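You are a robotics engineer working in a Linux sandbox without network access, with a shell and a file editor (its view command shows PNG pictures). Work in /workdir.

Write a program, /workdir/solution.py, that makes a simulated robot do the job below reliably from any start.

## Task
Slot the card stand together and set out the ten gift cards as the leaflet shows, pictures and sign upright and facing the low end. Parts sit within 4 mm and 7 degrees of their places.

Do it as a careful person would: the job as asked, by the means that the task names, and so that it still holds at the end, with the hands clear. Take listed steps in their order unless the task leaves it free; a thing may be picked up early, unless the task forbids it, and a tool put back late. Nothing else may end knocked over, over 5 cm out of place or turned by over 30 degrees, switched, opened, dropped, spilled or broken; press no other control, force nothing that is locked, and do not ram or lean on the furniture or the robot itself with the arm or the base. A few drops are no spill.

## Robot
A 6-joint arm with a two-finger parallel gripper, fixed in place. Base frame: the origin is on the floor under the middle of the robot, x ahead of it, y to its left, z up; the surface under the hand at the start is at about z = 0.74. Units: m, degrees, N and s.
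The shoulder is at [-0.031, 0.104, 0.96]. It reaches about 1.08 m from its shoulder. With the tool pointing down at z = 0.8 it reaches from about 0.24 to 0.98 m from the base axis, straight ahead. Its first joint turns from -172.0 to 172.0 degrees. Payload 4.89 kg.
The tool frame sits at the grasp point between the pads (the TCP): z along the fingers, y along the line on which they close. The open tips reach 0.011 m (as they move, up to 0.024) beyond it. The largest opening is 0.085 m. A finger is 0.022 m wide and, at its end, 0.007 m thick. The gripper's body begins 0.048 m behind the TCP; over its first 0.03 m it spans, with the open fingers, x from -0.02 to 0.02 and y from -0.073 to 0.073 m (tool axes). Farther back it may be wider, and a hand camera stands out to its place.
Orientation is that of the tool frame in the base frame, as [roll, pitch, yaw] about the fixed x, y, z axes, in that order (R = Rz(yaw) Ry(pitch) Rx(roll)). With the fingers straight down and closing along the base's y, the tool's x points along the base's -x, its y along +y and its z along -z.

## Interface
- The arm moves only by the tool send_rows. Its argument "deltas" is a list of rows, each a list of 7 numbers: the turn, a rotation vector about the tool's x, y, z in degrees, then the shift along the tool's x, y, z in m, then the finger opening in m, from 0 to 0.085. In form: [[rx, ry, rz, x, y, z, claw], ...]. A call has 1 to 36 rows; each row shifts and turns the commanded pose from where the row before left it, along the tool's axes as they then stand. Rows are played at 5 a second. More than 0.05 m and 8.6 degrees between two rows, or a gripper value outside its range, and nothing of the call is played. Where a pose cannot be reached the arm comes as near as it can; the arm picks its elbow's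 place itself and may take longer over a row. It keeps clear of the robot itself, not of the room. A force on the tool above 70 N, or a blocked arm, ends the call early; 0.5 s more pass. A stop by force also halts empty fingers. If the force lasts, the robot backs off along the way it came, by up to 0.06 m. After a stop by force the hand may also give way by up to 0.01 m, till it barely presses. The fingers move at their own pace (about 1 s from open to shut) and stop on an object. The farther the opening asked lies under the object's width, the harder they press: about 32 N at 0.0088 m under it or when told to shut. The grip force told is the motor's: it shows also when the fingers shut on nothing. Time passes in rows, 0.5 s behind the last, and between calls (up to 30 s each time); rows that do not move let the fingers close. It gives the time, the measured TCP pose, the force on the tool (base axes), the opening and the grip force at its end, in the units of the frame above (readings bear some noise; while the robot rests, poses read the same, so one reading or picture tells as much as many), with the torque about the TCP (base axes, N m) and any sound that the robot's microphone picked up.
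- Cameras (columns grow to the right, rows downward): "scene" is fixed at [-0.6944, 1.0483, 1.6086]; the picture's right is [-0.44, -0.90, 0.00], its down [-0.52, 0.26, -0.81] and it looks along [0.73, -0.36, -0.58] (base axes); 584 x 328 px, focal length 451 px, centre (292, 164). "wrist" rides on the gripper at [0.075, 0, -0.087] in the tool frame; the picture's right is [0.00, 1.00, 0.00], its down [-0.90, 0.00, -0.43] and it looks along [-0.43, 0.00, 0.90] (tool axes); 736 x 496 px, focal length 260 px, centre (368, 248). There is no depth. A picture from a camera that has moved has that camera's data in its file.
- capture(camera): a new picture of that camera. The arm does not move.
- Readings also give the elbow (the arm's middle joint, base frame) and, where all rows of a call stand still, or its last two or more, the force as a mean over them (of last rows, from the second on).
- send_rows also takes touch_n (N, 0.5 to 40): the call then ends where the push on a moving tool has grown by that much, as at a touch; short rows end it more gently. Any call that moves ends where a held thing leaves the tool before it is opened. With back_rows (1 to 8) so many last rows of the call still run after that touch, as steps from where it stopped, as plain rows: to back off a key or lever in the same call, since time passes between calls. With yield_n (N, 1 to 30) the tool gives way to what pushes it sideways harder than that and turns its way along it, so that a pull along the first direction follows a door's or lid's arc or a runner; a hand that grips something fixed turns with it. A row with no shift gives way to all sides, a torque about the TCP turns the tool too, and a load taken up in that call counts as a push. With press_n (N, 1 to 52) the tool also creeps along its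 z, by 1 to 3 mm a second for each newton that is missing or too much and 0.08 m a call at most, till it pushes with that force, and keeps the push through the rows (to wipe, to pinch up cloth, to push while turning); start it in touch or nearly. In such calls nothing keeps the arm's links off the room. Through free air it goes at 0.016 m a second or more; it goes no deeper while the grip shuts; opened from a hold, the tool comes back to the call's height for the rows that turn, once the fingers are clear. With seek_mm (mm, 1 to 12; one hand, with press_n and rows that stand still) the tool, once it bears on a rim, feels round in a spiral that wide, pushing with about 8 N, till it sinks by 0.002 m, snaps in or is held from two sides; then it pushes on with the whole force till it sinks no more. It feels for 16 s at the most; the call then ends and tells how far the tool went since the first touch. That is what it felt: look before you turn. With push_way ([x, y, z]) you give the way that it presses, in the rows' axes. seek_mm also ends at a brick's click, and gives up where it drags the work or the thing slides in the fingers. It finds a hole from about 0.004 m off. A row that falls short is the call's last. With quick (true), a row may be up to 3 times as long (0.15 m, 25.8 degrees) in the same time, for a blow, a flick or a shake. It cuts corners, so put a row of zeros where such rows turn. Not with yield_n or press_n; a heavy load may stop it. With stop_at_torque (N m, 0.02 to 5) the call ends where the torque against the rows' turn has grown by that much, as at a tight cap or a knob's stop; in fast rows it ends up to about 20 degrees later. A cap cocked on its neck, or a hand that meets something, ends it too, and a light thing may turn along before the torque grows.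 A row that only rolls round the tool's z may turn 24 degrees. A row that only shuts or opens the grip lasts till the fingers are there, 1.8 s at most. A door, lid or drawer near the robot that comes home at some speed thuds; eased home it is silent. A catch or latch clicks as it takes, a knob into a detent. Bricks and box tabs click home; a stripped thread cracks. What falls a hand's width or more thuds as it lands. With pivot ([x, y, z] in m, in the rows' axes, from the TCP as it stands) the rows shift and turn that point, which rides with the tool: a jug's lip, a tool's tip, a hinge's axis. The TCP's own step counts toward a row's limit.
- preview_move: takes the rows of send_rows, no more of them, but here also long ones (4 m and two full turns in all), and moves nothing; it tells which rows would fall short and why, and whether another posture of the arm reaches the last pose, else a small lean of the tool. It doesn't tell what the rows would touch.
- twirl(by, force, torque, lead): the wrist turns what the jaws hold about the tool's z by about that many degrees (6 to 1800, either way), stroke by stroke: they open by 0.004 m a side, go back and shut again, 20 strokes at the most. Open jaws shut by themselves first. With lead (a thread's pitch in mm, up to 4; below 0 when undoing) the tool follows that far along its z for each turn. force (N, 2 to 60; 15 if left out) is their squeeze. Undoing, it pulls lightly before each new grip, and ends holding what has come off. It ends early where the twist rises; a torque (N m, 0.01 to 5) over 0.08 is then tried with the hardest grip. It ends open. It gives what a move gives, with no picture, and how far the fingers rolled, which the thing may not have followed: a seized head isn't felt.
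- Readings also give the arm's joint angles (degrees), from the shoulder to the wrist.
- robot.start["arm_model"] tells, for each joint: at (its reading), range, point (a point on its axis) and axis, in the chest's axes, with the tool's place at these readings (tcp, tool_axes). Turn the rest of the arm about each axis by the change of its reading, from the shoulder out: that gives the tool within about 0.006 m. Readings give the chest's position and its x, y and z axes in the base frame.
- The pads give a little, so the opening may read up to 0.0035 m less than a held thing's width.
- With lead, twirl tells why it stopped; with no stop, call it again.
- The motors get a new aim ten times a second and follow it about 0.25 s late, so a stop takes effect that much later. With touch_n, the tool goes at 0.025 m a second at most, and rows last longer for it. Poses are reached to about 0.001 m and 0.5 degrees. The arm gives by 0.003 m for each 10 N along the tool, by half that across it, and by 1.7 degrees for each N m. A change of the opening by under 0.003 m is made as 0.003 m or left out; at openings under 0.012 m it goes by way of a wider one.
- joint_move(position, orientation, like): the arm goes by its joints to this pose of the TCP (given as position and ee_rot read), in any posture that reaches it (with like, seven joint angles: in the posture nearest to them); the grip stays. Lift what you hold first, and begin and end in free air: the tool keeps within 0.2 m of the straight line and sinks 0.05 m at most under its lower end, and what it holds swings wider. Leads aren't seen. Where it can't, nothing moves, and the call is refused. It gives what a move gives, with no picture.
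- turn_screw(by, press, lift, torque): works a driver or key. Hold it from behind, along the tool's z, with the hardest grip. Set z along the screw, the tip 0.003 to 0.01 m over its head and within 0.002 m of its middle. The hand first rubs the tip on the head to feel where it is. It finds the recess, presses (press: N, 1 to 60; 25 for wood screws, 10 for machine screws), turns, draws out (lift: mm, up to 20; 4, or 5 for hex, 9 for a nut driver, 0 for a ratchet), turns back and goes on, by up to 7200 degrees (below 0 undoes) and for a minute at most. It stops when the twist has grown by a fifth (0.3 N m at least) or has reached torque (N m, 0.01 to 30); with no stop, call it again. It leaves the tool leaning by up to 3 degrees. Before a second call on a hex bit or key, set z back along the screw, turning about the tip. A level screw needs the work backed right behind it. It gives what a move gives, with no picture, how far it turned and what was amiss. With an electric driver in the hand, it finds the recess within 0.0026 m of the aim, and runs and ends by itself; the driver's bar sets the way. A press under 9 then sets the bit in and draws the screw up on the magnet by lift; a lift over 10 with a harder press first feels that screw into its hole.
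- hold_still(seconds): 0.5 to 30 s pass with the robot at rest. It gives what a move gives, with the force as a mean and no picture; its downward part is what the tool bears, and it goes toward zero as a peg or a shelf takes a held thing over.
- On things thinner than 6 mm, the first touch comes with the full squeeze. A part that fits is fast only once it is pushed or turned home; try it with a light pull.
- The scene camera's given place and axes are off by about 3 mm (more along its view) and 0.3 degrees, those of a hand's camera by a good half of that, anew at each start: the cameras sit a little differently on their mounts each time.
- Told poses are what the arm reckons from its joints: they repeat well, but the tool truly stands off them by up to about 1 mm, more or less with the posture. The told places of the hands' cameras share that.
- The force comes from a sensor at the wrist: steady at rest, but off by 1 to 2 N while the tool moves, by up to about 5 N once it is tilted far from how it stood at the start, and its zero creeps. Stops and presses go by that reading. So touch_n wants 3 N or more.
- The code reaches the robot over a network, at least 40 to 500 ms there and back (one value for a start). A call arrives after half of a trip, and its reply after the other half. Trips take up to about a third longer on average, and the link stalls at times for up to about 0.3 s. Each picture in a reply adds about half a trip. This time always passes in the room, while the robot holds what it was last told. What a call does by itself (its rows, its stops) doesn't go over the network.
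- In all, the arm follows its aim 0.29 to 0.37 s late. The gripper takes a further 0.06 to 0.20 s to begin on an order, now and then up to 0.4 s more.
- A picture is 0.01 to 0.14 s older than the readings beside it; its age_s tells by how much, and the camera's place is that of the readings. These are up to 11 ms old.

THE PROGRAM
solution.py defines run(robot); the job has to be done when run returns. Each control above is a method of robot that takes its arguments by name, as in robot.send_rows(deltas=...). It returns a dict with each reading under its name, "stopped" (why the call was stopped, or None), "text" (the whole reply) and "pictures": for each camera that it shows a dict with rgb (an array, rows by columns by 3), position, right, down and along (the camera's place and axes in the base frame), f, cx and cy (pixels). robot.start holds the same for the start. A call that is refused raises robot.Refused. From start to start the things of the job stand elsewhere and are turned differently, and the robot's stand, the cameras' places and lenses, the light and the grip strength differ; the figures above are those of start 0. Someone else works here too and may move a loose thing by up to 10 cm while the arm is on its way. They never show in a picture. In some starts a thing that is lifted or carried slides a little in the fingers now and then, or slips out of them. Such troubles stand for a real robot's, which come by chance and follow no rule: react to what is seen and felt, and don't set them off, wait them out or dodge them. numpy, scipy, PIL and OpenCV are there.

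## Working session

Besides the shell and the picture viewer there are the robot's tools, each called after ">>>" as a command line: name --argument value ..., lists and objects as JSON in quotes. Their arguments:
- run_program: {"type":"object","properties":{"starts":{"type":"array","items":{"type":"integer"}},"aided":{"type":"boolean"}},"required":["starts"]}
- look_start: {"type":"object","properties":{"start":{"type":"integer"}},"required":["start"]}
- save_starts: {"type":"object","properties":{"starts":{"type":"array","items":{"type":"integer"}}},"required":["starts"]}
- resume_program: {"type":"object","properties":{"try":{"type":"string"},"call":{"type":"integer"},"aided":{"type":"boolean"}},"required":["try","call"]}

Start 0 reads:
clock: 0.0
position: [0.2802, 0.3727, 1.0118]
ee_rot: [-180.0, -0.1, 180.0]
wrist_force: [0.0, 0.0, 0.0]
torque: [0.0, 0.0, 0.0]
grip_width: 0.0851
grip_force: 0.2
joint angles: [41.4, -8.0, 0.0, 116.9, 108.9, 90.0, 41.4]
elbow: [0.0111, -0.0339, 1.3812]
chest position: [-0.0001, -0.0, 0.96]
chest axes: [[1.0, 0.0, 0.0], [0.0, 1.0, 0.0], [0.0, 0.0, 1.0]]
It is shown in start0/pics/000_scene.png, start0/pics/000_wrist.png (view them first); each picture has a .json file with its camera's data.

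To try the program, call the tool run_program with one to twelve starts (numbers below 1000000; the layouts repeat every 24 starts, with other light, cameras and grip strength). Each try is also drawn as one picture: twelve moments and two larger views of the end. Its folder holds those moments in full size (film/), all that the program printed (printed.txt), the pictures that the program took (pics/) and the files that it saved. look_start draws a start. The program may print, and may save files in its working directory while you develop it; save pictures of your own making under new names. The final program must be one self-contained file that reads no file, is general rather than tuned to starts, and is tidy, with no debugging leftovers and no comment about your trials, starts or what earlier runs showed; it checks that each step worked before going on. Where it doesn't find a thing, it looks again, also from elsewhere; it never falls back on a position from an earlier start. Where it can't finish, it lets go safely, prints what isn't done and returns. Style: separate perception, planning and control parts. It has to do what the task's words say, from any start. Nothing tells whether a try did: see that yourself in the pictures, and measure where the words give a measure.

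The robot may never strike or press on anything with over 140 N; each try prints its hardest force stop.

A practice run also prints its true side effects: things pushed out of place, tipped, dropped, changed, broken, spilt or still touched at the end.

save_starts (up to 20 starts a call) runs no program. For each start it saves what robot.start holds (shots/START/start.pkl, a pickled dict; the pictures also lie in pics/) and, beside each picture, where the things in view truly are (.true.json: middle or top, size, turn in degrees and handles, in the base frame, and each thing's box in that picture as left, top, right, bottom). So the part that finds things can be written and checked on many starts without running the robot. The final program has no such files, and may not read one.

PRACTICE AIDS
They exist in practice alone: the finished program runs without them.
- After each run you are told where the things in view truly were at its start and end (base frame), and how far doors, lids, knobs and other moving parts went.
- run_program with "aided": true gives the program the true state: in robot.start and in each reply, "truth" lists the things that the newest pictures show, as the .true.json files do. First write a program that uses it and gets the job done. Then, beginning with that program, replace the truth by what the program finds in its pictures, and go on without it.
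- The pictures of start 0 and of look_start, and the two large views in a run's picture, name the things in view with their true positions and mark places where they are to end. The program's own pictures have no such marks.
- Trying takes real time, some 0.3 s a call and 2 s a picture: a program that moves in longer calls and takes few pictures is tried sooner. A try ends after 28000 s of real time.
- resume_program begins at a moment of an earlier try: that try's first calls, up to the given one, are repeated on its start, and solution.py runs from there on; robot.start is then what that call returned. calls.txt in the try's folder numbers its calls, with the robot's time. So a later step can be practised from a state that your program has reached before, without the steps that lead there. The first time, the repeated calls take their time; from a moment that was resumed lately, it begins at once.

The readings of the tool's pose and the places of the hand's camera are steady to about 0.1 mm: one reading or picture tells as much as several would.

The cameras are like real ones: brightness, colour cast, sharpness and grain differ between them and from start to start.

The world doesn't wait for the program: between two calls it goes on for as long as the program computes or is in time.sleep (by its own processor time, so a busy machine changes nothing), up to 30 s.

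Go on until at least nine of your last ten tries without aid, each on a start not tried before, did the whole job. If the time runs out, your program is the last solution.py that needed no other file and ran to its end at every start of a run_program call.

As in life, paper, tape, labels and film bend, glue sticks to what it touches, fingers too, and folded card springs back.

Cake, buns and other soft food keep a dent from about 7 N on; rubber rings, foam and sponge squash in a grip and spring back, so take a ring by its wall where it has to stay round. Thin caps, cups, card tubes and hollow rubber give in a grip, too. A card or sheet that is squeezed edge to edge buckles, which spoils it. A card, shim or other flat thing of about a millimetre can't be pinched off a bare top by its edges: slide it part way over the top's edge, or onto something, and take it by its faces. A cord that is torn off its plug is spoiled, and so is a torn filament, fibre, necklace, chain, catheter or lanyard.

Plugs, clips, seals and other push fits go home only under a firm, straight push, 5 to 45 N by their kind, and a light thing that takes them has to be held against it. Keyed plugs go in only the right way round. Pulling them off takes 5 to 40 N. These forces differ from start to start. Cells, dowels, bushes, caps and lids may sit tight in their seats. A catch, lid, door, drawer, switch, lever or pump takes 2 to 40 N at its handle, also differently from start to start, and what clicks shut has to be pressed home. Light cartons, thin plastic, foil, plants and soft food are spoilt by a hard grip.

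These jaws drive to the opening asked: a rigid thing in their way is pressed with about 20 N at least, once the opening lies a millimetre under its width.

```bash
cd /workdir; ls -laR . | head -50; cat start0/pics/*.json; nproc; free -g; python3 --version; pip list 2>/dev/null
```

```text
.:
total 16
drwxr-xr-x  4 agent agent 4096 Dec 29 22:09 .
drwxr-xr-x 22 root  root  4096 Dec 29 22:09 ..
drwxr-xr-x  2 agent agent 4096 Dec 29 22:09 pics
drwxr-xr-x  3 agent agent 4096 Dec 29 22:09 start0

./pics:
total 8
drwxr-xr-x 2 agent agent 4096 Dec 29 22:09 .
drwxr-xr-x 4 agent agent 4096 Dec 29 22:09 ..

./start0:
total 12
drwxr-xr-x 3 agent agent 4096 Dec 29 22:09 .
drwxr-xr-x 4 agent agent 4096 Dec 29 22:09 ..
drwxr-xr-x 2 agent agent 4096 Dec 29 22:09 pics

./start0/pics:
total 784
drwxr-xr-x 2 agent agent   4096 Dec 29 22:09 .
drwxr-xr-x 3 agent agent   4096 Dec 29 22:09 ..
-rw-r--r-- 1 agent agent    200 Jan  1  1970 000_scene.json
-rw-r--r-- 1 agent agent 319885 Jan  1  1970 000_scene.png
-rw-r--r-- 1 agent agent    196 Jan  1  1970 000_wrist.json
-rw-r--r-- 1 agent agent 462834 Jan  1  1970 000_wrist.png
{"position": [-0.6944, 1.0483, 1.6086], "right": [-0.4406, -0.8977, 0.0], "down": [-0.5249, 0.2576, -0.8112], "along": [0.7283, -0.3574, -0.5847], "f": 450.6, "cx": 292.0, "cy": 164.0, "age_s": 0.022}{"position": [0.2057, 0.3731, 1.0994], "right": [0.0004, 1.0, -0.0012], "down": [0.9033, 0.0002, 0.4289], "along": [0.4289, -0.0012, -0.9033], "f": 259.6, "cx": 368.0, "cy": 248.0, "age_s": 0.031}2
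               total        used        free      shared  buff/cache   available
Mem:               3           0           3           0           0           3
Swap:              0           0           0
Python 3.13.15
```

View /workdir/start0/pics/000_scene.png

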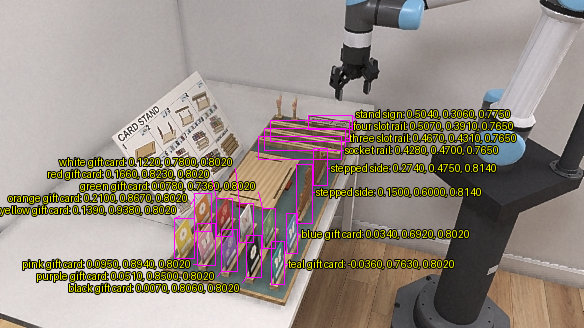

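View /workdir/start0/pics/000_wrist.png

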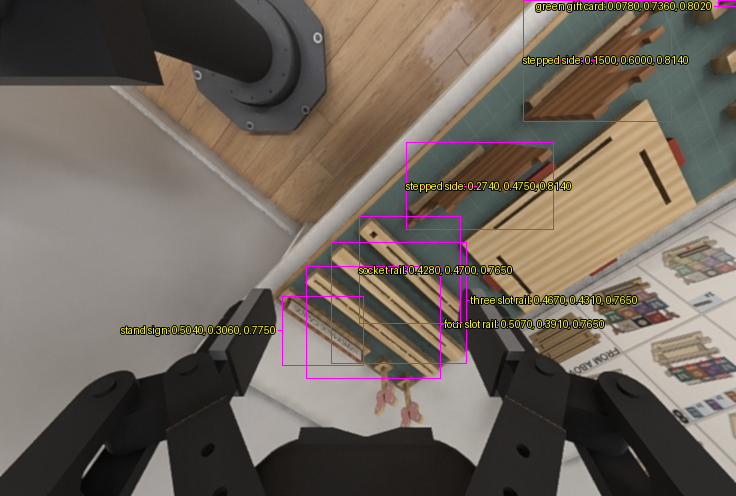

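>>> save_starts --starts '[0,1,2,3,4,5,6,7,8,9,10,11]'

```text
shots/0: start.pkl, pics/000_scene.true.json, pics/000_wrist.true.json
shots/1: start.pkl, pics/000_scene.true.json, pics/000_wrist.true.json
shots/2: start.pkl, pics/000_scene.true.json, pics/000_wrist.true.json
shots/3: start.pkl, pics/000_scene.true.json, pics/000_wrist.true.json
shots/4: start.pkl, pics/000_scene.true.json, pics/000_wrist.true.json
shots/5: start.pkl, pics/000_scene.true.json, pics/000_wrist.true.json
shots/6: start.pkl, pics/000_scene.true.json, pics/000_wrist.true.json
shots/7: start.pkl, pics/000_scene.true.json, pics/000_wrist.true.json
shots/8: start.pkl, pics/000_scene.true.json, pics/000_wrist.true.json
shots/9: start.pkl, pics/000_scene.true.json, pics/000_wrist.true.json
shots/10: start.pkl, pics/000_scene.true.json, pics/000_wrist.true.json
shots/11: start.pkl, pics/000_scene.true.json, pics/000_wrist.true.json
```

>>> look_start --start 1

```text
clock: 0.0
position: [0.0679, 0.5312, 1.0532]
ee_rot: [180.0, 0.0, -180.0]
wrist_force: [0.0, 0.0, 0.0]
torque: [0.0, 0.0, 0.0]
grip_width: 0.0853
grip_force: 0.0
joint angles: [74.6, 4.4, 0.0, 98.7, 103.0, 90.0, 74.5]
elbow: [0.062, 0.0332, 1.3841]
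chest position: [-0.0002, -0.0, 0.9601]
chest axes: [[1.0, 0.0, 0.0], [0.0, 1.0, 0.0], [0.0, 0.0, 1.0]]
pictures: runs/002_start1/pics/000_scene.png, runs/002_start1/pics/000_wrist.png
```

```bash
cd /workdir; ls -R shots/0; cat shots/0/pics/000_scene.true.json; echo; cat shots/0/pics/000_wrist.true.json; python3 -c "
import pickle
d=pickle.load(open('shots/0/start.pkl','rb'))
for k,v in d.items():
    if k=='pictures':
        for c,p in v.items(): print(c,{a:(b if a!='rgb' else b.shape) for a,b in p.items()})
    else: print(k,v)
"
```

```text
shots/0:
pics
start.pkl

shots/0/pics:
000_scene.json
000_scene.png
000_scene.true.json
000_wrist.json
000_wrist.png
000_wrist.true.json
{"time_s": 0.0, "things": [{"name": "stepped side", "centre": [0.15, 0.6, 0.814], "size": [0.006, 0.14, 0.11], "yaw": -135.0, "tilt": 0, "foot_top_z": [0.758, 0.869], "box": [296, 164, 312, 223]}, {"name": "stepped side", "centre": [0.274, 0.475, 0.814], "size": [0.006, 0.14, 0.11], "yaw": 45.0, "tilt": 0, "foot_top_z": [0.758, 0.869], "box": [313, 148, 327, 185]}, {"name": "three slot rail", "centre": [0.467, 0.431, 0.765], "size": [0.286, 0.024, 0.02], "yaw": 45.0, "tilt": 0, "foot_top_z": [0.755, 0.775], "box": [264, 128, 345, 150]}, {"name": "four slot rail", "centre": [0.507, 0.391, 0.765], "size": [0.286, 0.024, 0.02], "yaw": 45.0, "tilt": 0, "foot_top_z": [0.755, 0.775], "box": [270, 120, 349, 141]}, {"name": "socket rail", "centre": [0.428, 0.47, 0.765], "size": [0.286, 0.024, 0.02], "yaw": 45.0, "tilt": 0, "foot_top_z": [0.755, 0.775], "box": [258, 136, 341, 159]}, {"name": "pink gift card", "centre": [0.095, 0.894, 0.802], "size": [0.064, 0.002, 0.089], "yaw": -45.0, "tilt": 3, "foot_top_z": [0.758, 0.847], "box": [197, 223, 215, 265]}, {"name": "green gift card", "centre": [0.078, 0.736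, 0.802], "size": [0.064, 0.002, 0.089], "yaw": -45.0, "tilt": 3, "foot_top_z": [0.758, 0.847], "box": [262, 208, 275, 248]}, {"name": "yellow gift card", "centre": [0.139, 0.938, 0.802], "size": [0.064, 0.002, 0.089], "yaw": -45.0, "tilt": 3, "foot_top_z": [0.758, 0.847], "box": [174, 218, 194, 258]}, {"name": "blue gift card", "centre": [0.034, 0.692, 0.802], "size": [0.064, 0.002, 0.089], "yaw": -45.0, "tilt": 3, "foot_top_z": [0.758, 0.847], "box": [286, 213, 297, 253]}, {"name": "purple gift card", "centre": [0.051, 0.85, 0.802], "size": [0.064, 0.002, 0.089], "yaw": -45.0, "tilt": 3, "foot_top_z": [0.758, 0.847], "box": [221, 229, 237, 271]}, {"name": "orange gift card", "centre": [0.21, 0.867, 0.802], "size": [0.064, 0.002, 0.089], "yaw": -45.0, "tilt": 3, "foot_top_z": [0.758, 0.847], "box": [194, 193, 211, 231]}, {"name": "teal gift card", "centre": [-0.036, 0.763, 0.802], "size": [0.064, 0.002, 0.089], "yaw": -45.0, "tilt": 3, "foot_top_z": [0.758, 0.847], "box": [271, 241, 284, 284]}, {"name": "red gift card", "centre": [0.166, 0.823, 0.802], "size": [0.064, 0.002, 0.089], "yaw": -45.0, "tilt": 3, "foot_top_z": [0.758, 0.847], "box": [216, 198, 232, 236]}, {"name": "black gift card", "centre": [0.007, 0.806, 0.802], "size": [0.064, 0.002, 0.089], "yaw": -45.0, "tilt": 3, "foot_top_z": [0.758, 0.847], "box": [246, 235, 261, 277]}, {"name": "white gift card", "centre": [0.122, 0.78, 0.802], "size": [0.064, 0.002, 0.089], "yaw": -45.0, "tilt": 3, "foot_top_z": [0.758, 0.847], "box": [239, 203, 253, 242]}, {"name": "stand sign", "centre": [0.504, 0.306, 0.775], "size": [0.16, 0.006, 0.034], "yaw": -135.0, "tilt": 0, "foot_top_z": [0.758, 0.792], "box": [308, 115, 352, 129]}]}
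{"time_s": 0.0, "things": [{"name": "stepped side", "centre": [0.15, 0.6, 0.814], "size": [0.006, 0.14, 0.11], "yaw": -135.0, "tilt": 0, "foot_top_z": [0.758, 0.869], "box": [523, 0, 671, 121]}, {"name": "stepped side", "centre": [0.274, 0.475, 0.814], "size": [0.006, 0.14, 0.11], "yaw": 45.0, "tilt": 0, "foot_top_z": [0.758, 0.869], "box": [406, 142, 553, 229]}, {"name": "three slot rail", "centre": [0.467, 0.431, 0.765], "size": [0.286, 0.024, 0.02], "yaw": 45.0, "tilt": 0, "foot_top_z": [0.755, 0.775], "box": [331, 242, 466, 363]}, {"name": "four slot rail", "centre": [0.507, 0.391, 0.765], "size": [0.286, 0.024, 0.02], "yaw": 45.0, "tilt": 0, "foot_top_z": [0.755, 0.775], "box": [306, 266, 440, 378]}, {"name": "socket rail", "centre": [0.428, 0.47, 0.765], "size": [0.286, 0.024, 0.02], "yaw": 45.0, "tilt": 0, "foot_top_z": [0.755, 0.775], "box": [359, 216, 460, 323]}, {"name": "pink gift card", "centre": [0.095, 0.894, 0.802], "size": [0.064, 0.002, 0.089], "yaw": -45.0, "tilt": 3, "foot_top_z": [0.758, 0.847]}, {"name": "green gift card", "centre": [0.078, 0.736, 0.802], "size": [0.064, 0.002, 0.089], "yaw": -45.0, "tilt": 3, "foot_top_z": [0.758, 0.847], "box": [718, 0, 736, 6]}, {"name": "yellow gift card", "centre": [0.139, 0.938, 0.802], "size": [0.064, 0.002, 0.089], "yaw": -45.0, "tilt": 3, "foot_top_z": [0.758, 0.847]}, {"name": "blue gift card", "centre": [0.034, 0.692, 0.802], "size": [0.064, 0.002, 0.089], "yaw": -45.0, "tilt": 3, "foot_top_z": [0.758, 0.847]}, {"name": "purple gift card", "centre": [0.051, 0.85, 0.802], "size": [0.064, 0.002, 0.089], "yaw": -45.0, "tilt": 3, "foot_top_z": [0.758, 0.847]}, {"name": "orange gift card", "centre": [0.21, 0.867, 0.802], "size": [0.064, 0.002, 0.089], "yaw": -45.0, "tilt": 3, "foot_top_z": [0.758, 0.847]}, {"name":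 "teal gift card", "centre": [-0.036, 0.763, 0.802], "size": [0.064, 0.002, 0.089], "yaw": -45.0, "tilt": 3, "foot_top_z": [0.758, 0.847]}, {"name": "red gift card", "centre": [0.166, 0.823, 0.802], "size": [0.064, 0.002, 0.089], "yaw": -45.0, "tilt": 3, "foot_top_z": [0.758, 0.847]}, {"name": "black gift card", "centre": [0.007, 0.806, 0.802], "size": [0.064, 0.002, 0.089], "yaw": -45.0, "tilt": 3, "foot_top_z": [0.758, 0.847]}, {"name": "white gift card", "centre": [0.122, 0.78, 0.802], "size": [0.064, 0.002, 0.089], "yaw": -45.0, "tilt": 3, "foot_top_z": [0.758, 0.847]}, {"name": "stand sign", "centre": [0.504, 0.306, 0.775], "size": [0.16, 0.006, 0.034], "yaw": -135.0, "tilt": 0, "foot_top_z": [0.758, 0.792], "box": [282, 296, 363, 365]}]}stopped None
text clock: 0.0
position: [0.2802, 0.3727, 1.0118]
ee_rot: [-180.0, -0.1, 180.0]
wrist_force: [0.0, 0.0, 0.0]
torque: [0.0, 0.0, 0.0]
grip_width: 0.0851
grip_force: 0.2
joint angles: [41.4, -8.0, 0.0, 116.9, 108.9, 90.0, 41.4]
elbow: [0.0111, -0.0339, 1.3812]
chest position: [-0.0001, -0.0, 0.96]
chest axes: [[1.0, 0.0, 0.0], [0.0, 1.0, 0.0], [0.0, 0.0, 1.0]]
clock 0.0
position [0.2802, 0.3727, 1.0118]
ee_rot [-180.0, -0.1, 180.0]
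wrist_force [0.0, 0.0, 0.0]
torque [0.0, 0.0, 0.0]
grip_width 0.0851
grip_force 0.2
joint angles [41.4, -8.0, 0.0, 116.9, 108.9, 90.0, 41.4]
elbow [0.0111, -0.0339, 1.3812]
chest position [-0.0001, -0.0, 0.96]
chest axes [[1.0, 0.0, 0.0], [0.0, 1.0, 0.0], [0.0, 0.0, 1.0]]
scene {'position': array([-0.6944,  1.0483,  1.6086]), 'right': array([-0.4406, -0.8977,  0.    ]), 'down': array([-0.5249,  0.2576, -0.8112]), 'along': array([ 0.7283, -0.3574, -0.5847]), 'f': 450.6, 'cx': 292.0, 'cy': 164.0, 'age_s': 0.022, 'rgb': (328, 584, 3)}
wrist {'position': array([0.2057, 0.3731, 1.0994]), 'right': array([ 4.0e-04,  1.0e+00, -1.2e-03]), 'down': array([9.033e-01, 2.000e-04, 4.289e-01]), 'along': array([ 0.4289, -0.0012, -0.9033]), 'f': 259.6, 'cx': 368.0, 'cy': 248.0, 'age_s': 0.031, 'rgb': (496, 736, 3)}
arm_model {'at': [41.36, -7.99, 0.0, 116.89, 108.85, 89.97, 41.4], 'range': [[-170.0, 170.0], [-95.0, 112.0], [0.0, 0.0], [2.0, 164.0], [-66.0, 273.0], [-170.0, 170.0], [-175.0, 175.0]], 'point': [[0.06, 0.0, 0.0], [-0.0312, 0.1036, 0.0], [-0.0312, 0.1036, 0.0], [0.0111, -0.0338, 0.4209], [0.2894, 0.2113, 0.2939], [0.2055, 0.3066, 0.2939], [0.2805, 0.3727, 0.1938]], 'axis': [[0.0, 0.0, 1.0], [-0.6608, 0.7506, 0.0], [0.0, 0.0, 0.0], [-0.6608, 0.7506, 0.0], [0.6608, -0.7506, 0.0], [-0.7506, -0.6608, 0.0009], [-0.001, -0.0002, -1.0]], 'slides': [False, False, False, False, False, False, False], 'tcp': [0.2803, 0.3726, 0.0517], 'tool_axes': [[-1.0, 0.0008, 0.001], [0.0008, 1.0, -0.0002], [-0.001, -0.0002, -1.0]]}
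```

View /workdir/runs/002_start1/pics/000_scene.png

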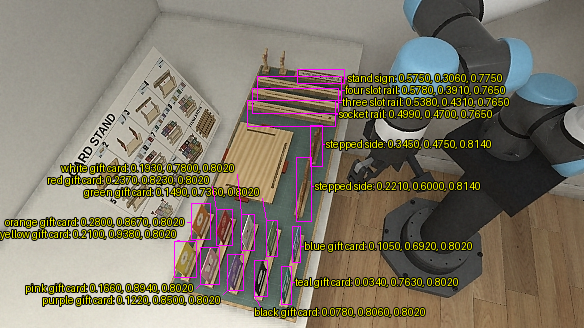

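View /workdir/runs/002_start1/pics/000_wrist.png

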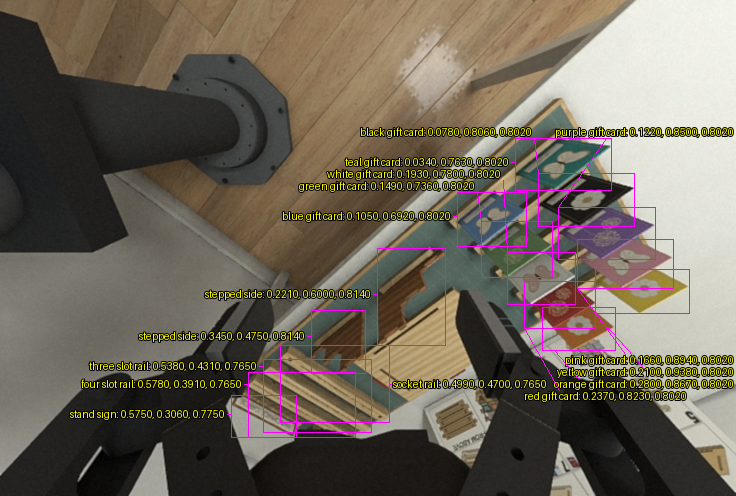

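>>> save_starts --starts '[12,13,14,15,16,17,18,19,20,21,22,23]'

```text
shots/12: start.pkl, pics/000_scene.true.json, pics/000_wrist.true.json
shots/13: start.pkl, pics/000_scene.true.json, pics/000_wrist.true.json
shots/14: start.pkl, pics/000_scene.true.json, pics/000_wrist.true.json
shots/15: start.pkl, pics/000_scene.true.json, pics/000_wrist.true.json
shots/16: start.pkl, pics/000_scene.true.json, pics/000_wrist.true.json
shots/17: start.pkl, pics/000_scene.true.json, pics/000_wrist.true.json
shots/18: start.pkl, pics/000_scene.true.json, pics/000_wrist.true.json
shots/19: start.pkl, pics/000_scene.true.json, pics/000_wrist.true.json
shots/20: start.pkl, pics/000_scene.true.json, pics/000_wrist.true.json
shots/21: start.pkl, pics/000_scene.true.json, pics/000_wrist.true.json
shots/22: start.pkl, pics/000_scene.true.json, pics/000_wrist.true.json
shots/23: start.pkl, pics/000_scene.true.json, pics/000_wrist.true.json
```

```bash
cd /workdir; mkdir -p view; cat > sheet.py <<'E'
import pickle,sys,numpy as np,cv2,json
for cam,sc in (('scene',1),('wrist',0.8)):
  for part in range(2):
    ims=[]
    for s in range(12*part,12*part+12):
        d=pickle.load(open(f'shots/{s}/start.pkl','rb'))
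        im=d['pictures'][cam]['rgb'][...,::-1].copy()
        im=cv2.resize(im,(584,328) if cam=='scene' else (588,396),interpolation=cv2.INTER_AREA)
        cv2.putText(im,str(s),(5,25),0,0.8,(0,0,255),2)
        ims.append(im)
    cv2.imwrite(f'view/{cam}{part}.png',np.vstack([np.hstack(ims[i:i+3]) for i in range(0,12,3)]))
for s in range(24):
    d=pickle.load(open(f'shots/{s}/start.pkl','rb'))
    print(s,d['position'],d['ee_rot'],d['joint angles'],d['chest position'],d['arm_model']['point'][1],[(c,p['rgb'].shape,p['f'],p['position']) for c,p in d['pictures'].items()])
E
python3 sheet.py
```

```text
0 [0.2802, 0.3727, 1.0118] [-180.0, -0.1, 180.0] [41.4, -8.0, 0.0, 116.9, 108.9, 90.0, 41.4] [-0.0001, -0.0, 0.96] [-0.0312, 0.1036, 0.0] [('scene', (328, 584, 3), 450.6, array([-0.6944,  1.0483,  1.6086])), ('wrist', (496, 736, 3), 259.6, array([0.2057, 0.3731, 1.0994]))]
1 [0.0679, 0.5312, 1.0532] [180.0, 0.0, -180.0] [74.6, 4.4, 0.0, 98.7, 103.0, 90.0, 74.5] [-0.0002, -0.0, 0.9601] [-0.073, 0.0367, 0.0] [('scene', (328, 584, 3), 353.4, array([-0.1375,  0.8538,  1.6483])), ('wrist', (496, 736, 3), 259.6, array([-0.0067,  0.5311,  1.1407]))]
2 [0.261, 0.5223, 1.0924] [180.0, 0.0, -180.0] [55.1, 7.4, 0.0, 89.5, 96.9, 90.0, 55.1] [0.0001, 0.0, 0.96] [-0.0532, 0.0789, 0.0] [('scene', (328, 584, 3), 450.6, array([-0.6716,  1.0016,  1.5615])), ('wrist', (496, 736, 3), 259.6, array([0.1853, 0.5222, 1.1799]))]
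3 [0.3664, 0.5228, 1.0244] [-179.9, 0.0, 180.0] [46.9, 15.4, 0.0, 89.8, 105.2, 90.0, 46.9] [0.0, -0.0001, 0.9601] [-0.0407, 0.0944, 0.0] [('scene', (328, 584, 3), 450.6, array([-0.586 ,  0.7829,  1.6848])), ('wrist', (496, 736, 3), 259.6, array([0.2912, 0.5234, 1.1117]))]
4 [0.5523, 0.0945, 1.0172] [180.0, 0.0, -179.9] [-4.6, 1.6, 0.0, 107.1, 108.7, 90.0, -4.7] [0.0, 0.0, 0.9598] [0.0711, 0.1376, 0.0] [('scene', (328, 584, 3), 428.9, array([0.1726, 0.998 , 1.3661])), ('wrist', (496, 736, 3), 259.6, array([0.4766, 0.0949, 1.105 ]))]
5 [0.4323, 0.4635, 1.0784] [-180.0, 0.1, -179.9] [38.2, 12.3, 0.0, 85.8, 98.2, 90.0, 38.1] [-0.0, -0.0002, 0.9602] [-0.0254, 0.1084, 0.0] [('scene', (328, 584, 3), 372.4, array([-0.3107,  0.6145,  1.6681])), ('wrist', (496, 736, 3), 259.6, array([0.357 , 0.463 , 1.1657]))]
6 [0.1754, 0.5703, 1.0841] [179.9, 0.0, -179.8] [65.2, 10.5, 0.0, 87.2, 97.8, 89.9, 65.0] [0.0001, -0.0, 0.96] [-0.0653, 0.0578, 0.0] [('scene', (328, 584, 3), 450.6, array([-0.4211,  0.4339,  1.4418])), ('wrist', (496, 736, 3), 259.6, array([0.0998, 0.5699, 1.1712]))]
7 [0.0157, 0.6074, 1.0474] [179.9, 0.0, -180.0] [81.4, 15.0, 0.0, 86.9, 102.0, 90.0, 81.5] [-0.0001, -0.0, 0.9602] [-0.0765, 0.0205, 0.0] [('scene', (328, 584, 3), 383.5, array([ 0.2957, -0.1341,  1.5585])), ('wrist', (496, 736, 3), 259.6, array([-0.0593,  0.6068,  1.1347]))]
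8 [0.2972, 0.4901, 1.0015] [179.9, 0.0, -180.0] [49.9, 8.2, 0.0, 102.4, 110.6, 90.0, 49.9] [0.0, -0.0002, 0.9602] [-0.0455, 0.0889, 0.0] [('scene', (328, 584, 3), 434.7, array([-0.5347,  0.6699,  1.4109])), ('wrist', (496, 736, 3), 259.6, array([0.2215, 0.49  , 1.0887]))]
9 [0.0968, 0.4594, 1.0935] [-179.9, -0.1, 180.0] [68.5, -6.5, 0.0, 103.3, 96.7, 90.0, 68.5] [0.0, 0.0, 0.9599] [-0.0684, 0.0506, 0.0] [('scene', (328, 584, 3), 360.9, array([-0.2108,  0.8027,  1.5906])), ('wrist', (496, 736, 3), 259.6, array([0.0215, 0.4591, 1.1812]))]
10 [0.1925, 0.4826, 1.0101] [180.0, 0.0, 180.0] [59.1, 1.8, 0.0, 108.0, 109.8, 90.0, 59.1] [-0.0, 0.0001, 0.9601] [-0.0585, 0.0708, 0.0] [('scene', (328, 584, 3), 428.2, array([-0.4131,  0.612 ,  1.5242])), ('wrist', (496, 736, 3), 259.6, array([0.1175, 0.4829, 1.0974]))]
11 [-0.0781, 0.5844, 1.0841] [180.0, 0.0, -180.0] [90.4, 13.1, 0.0, 84.0, 97.1, 90.0, 90.4] [-0.0, -0.0, 0.9601] [-0.078, -0.0011, 0.0] [('scene', (328, 584, 3), 397.9, array([-0.3931,  0.9063,  1.4467])), ('wrist', (496, 736, 3), 259.6, array([-0.1529,  0.5842,  1.1713]))]
12 [-0.0149, 0.554, 1.0465] [-180.0, 0.0, -180.0] [83.8, 8.3, 0.0, 95.2, 103.6, 90.0, 83.8] [-0.0, -0.0, 0.9598] [-0.0772, 0.0148, 0.0] [('scene', (328, 584, 3), 392.4, array([-0.1556,  0.7116,  1.6325])), ('wrist', (496, 736, 3), 259.6, array([-0.0895,  0.5539,  1.1337]))]
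13 [0.3168, 0.3677, 1.0311] [179.8, 0.0, -179.9] [37.6, -6.6, 0.0, 112.8, 106.3, 89.9, 37.6] [0.0, -0.0001, 0.9599] [-0.0242, 0.1093, 0.0] [('scene', (328, 584, 3), 450.6, array([-0.7119,  0.7322,  1.7699])), ('wrist', (496, 736, 3), 259.6, array([0.2419, 0.3677, 1.1183]))]
14 [0.3998, 0.4668, 1.0957] [-180.0, 0.0, -180.0] [40.5, 9.7, 0.0, 86.3, 96.0, 90.0, 40.5] [0.0, -0.0001, 0.96] [-0.0297, 0.1049, 0.0] [('scene', (328, 584, 3), 443.6, array([-0.4312,  0.6331,  1.4826])), ('wrist', (496, 736, 3), 259.6, array([0.3246, 0.4661, 1.1832]))]
15 [0.3378, 0.375, 1.0687] [-180.0, 0.0, -180.0] [36.8, -5.2, 0.0, 105.8, 100.7, 90.0, 36.8] [-0.0001, 0.0001, 0.9601] [-0.0227, 0.1105, 0.0] [('scene', (328, 584, 3), 450.6, array([-0.6327,  0.4405,  1.7493])), ('wrist', (496, 736, 3), 259.6, array([0.262 , 0.3752, 1.1563]))]
16 [0.2023, 0.4044, 0.9974] [-179.9, 0.1, -179.9] [52.5, -7.9, 0.0, 119.0, 111.1, 90.1, 52.4] [-0.0002, 0.0, 0.9599] [-0.0494, 0.0841, 0.0] [('scene', (328, 584, 3), 450.6, array([-0.6612,  0.8074,  1.7951])), ('wrist', (496, 736, 3), 259.6, array([0.1267, 0.4042, 1.0848]))]
17 [0.187, 0.3931, 1.0896] [180.0, 0.0, 180.0] [53.1, -13.5, 0.0, 109.6, 96.1, 90.0, 53.2] [0.0, -0.0, 0.9601] [-0.0504, 0.0828, 0.0] [('scene', (328, 584, 3), 450.6, array([0.1007, 1.2066, 1.7397])), ('wrist', (496, 736, 3), 259.6, array([0.1114, 0.3934, 1.1765]))]
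18 [0.0426, 0.5443, 1.0961] [-180.0, 0.0, -180.0] [77.6, 5.2, 0.0, 91.4, 96.6, 90.0, 77.6] [0.0, -0.0001, 0.9603] [-0.0748, 0.0297, 0.0] [('scene', (328, 584, 3), 381.5, array([-0.2901,  0.7488,  1.6744])), ('wrist', (496, 736, 3), 259.6, array([-0.0329,  0.5442,  1.1837]))]
19 [0.319, 0.4973, 1.0524] [-180.0, 0.0, -180.0] [48.7, 8.4, 0.0, 94.3, 102.7, 90.0, 48.7] [-0.0001, -0.0, 0.9599] [-0.0436, 0.0912, 0.0] [('scene', (328, 584, 3), 335.9, array([ 0.2557, -0.2005,  1.6417])), ('wrist', (496, 736, 3), 259.6, array([0.2437, 0.4976, 1.1399]))]
20 [0.5193, 0.2109, 0.9948] [180.0, 0.0, 180.0] [9.3, 3.3, 0.0, 108.8, 112.1, 90.0, 9.3] [-0.0001, -0.0002, 0.96] [0.0377, 0.1362, 0.0] [('scene', (328, 584, 3), 404.2, array([0.2894, 1.0289, 1.4068])), ('wrist', (496, 736, 3), 259.6, array([0.4446, 0.2107, 1.0823]))]
21 [0.2579, 0.4228, 1.0082] [179.9, 0.1, -180.0] [48.3, -2.9, 0.0, 112.9, 110.1, 90.0, 48.3] [-0.0002, 0.0, 0.9601] [-0.043, 0.0918, 0.0] [('scene', (328, 584, 3), 401.2, array([-0.4699,  0.8685,  1.4718])), ('wrist', (496, 736, 3), 259.6, array([0.1823, 0.4234, 1.0955]))]
22 [0.5181, 0.2132, 1.0081] [180.0, 0.0, -180.0] [9.6, 2.6, 0.0, 107.5, 110.0, 90.0, 9.6] [-0.0, -0.0001, 0.9599] [0.0371, 0.1361, 0.0] [('scene', (328, 584, 3), 317.1, array([-0.2161,  0.8934,  1.6246])), ('wrist', (496, 736, 3), 259.6, array([0.4436, 0.2136, 1.0956]))]
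23 [0.4054, 0.2406, 1.0066] [180.0, 0.0, 180.0] [16.3, -9.6, 0.0, 119.0, 109.4, 90.0, 16.2] [-0.0002, 0.0, 0.9599] [0.0213, 0.1325, 0.0] [('scene', (328, 584, 3), 362.8, array([-0.2912,  0.9257,  1.5437])), ('wrist', (496, 736, 3), 259.6, array([0.3309, 0.2411, 1.0946]))]
```

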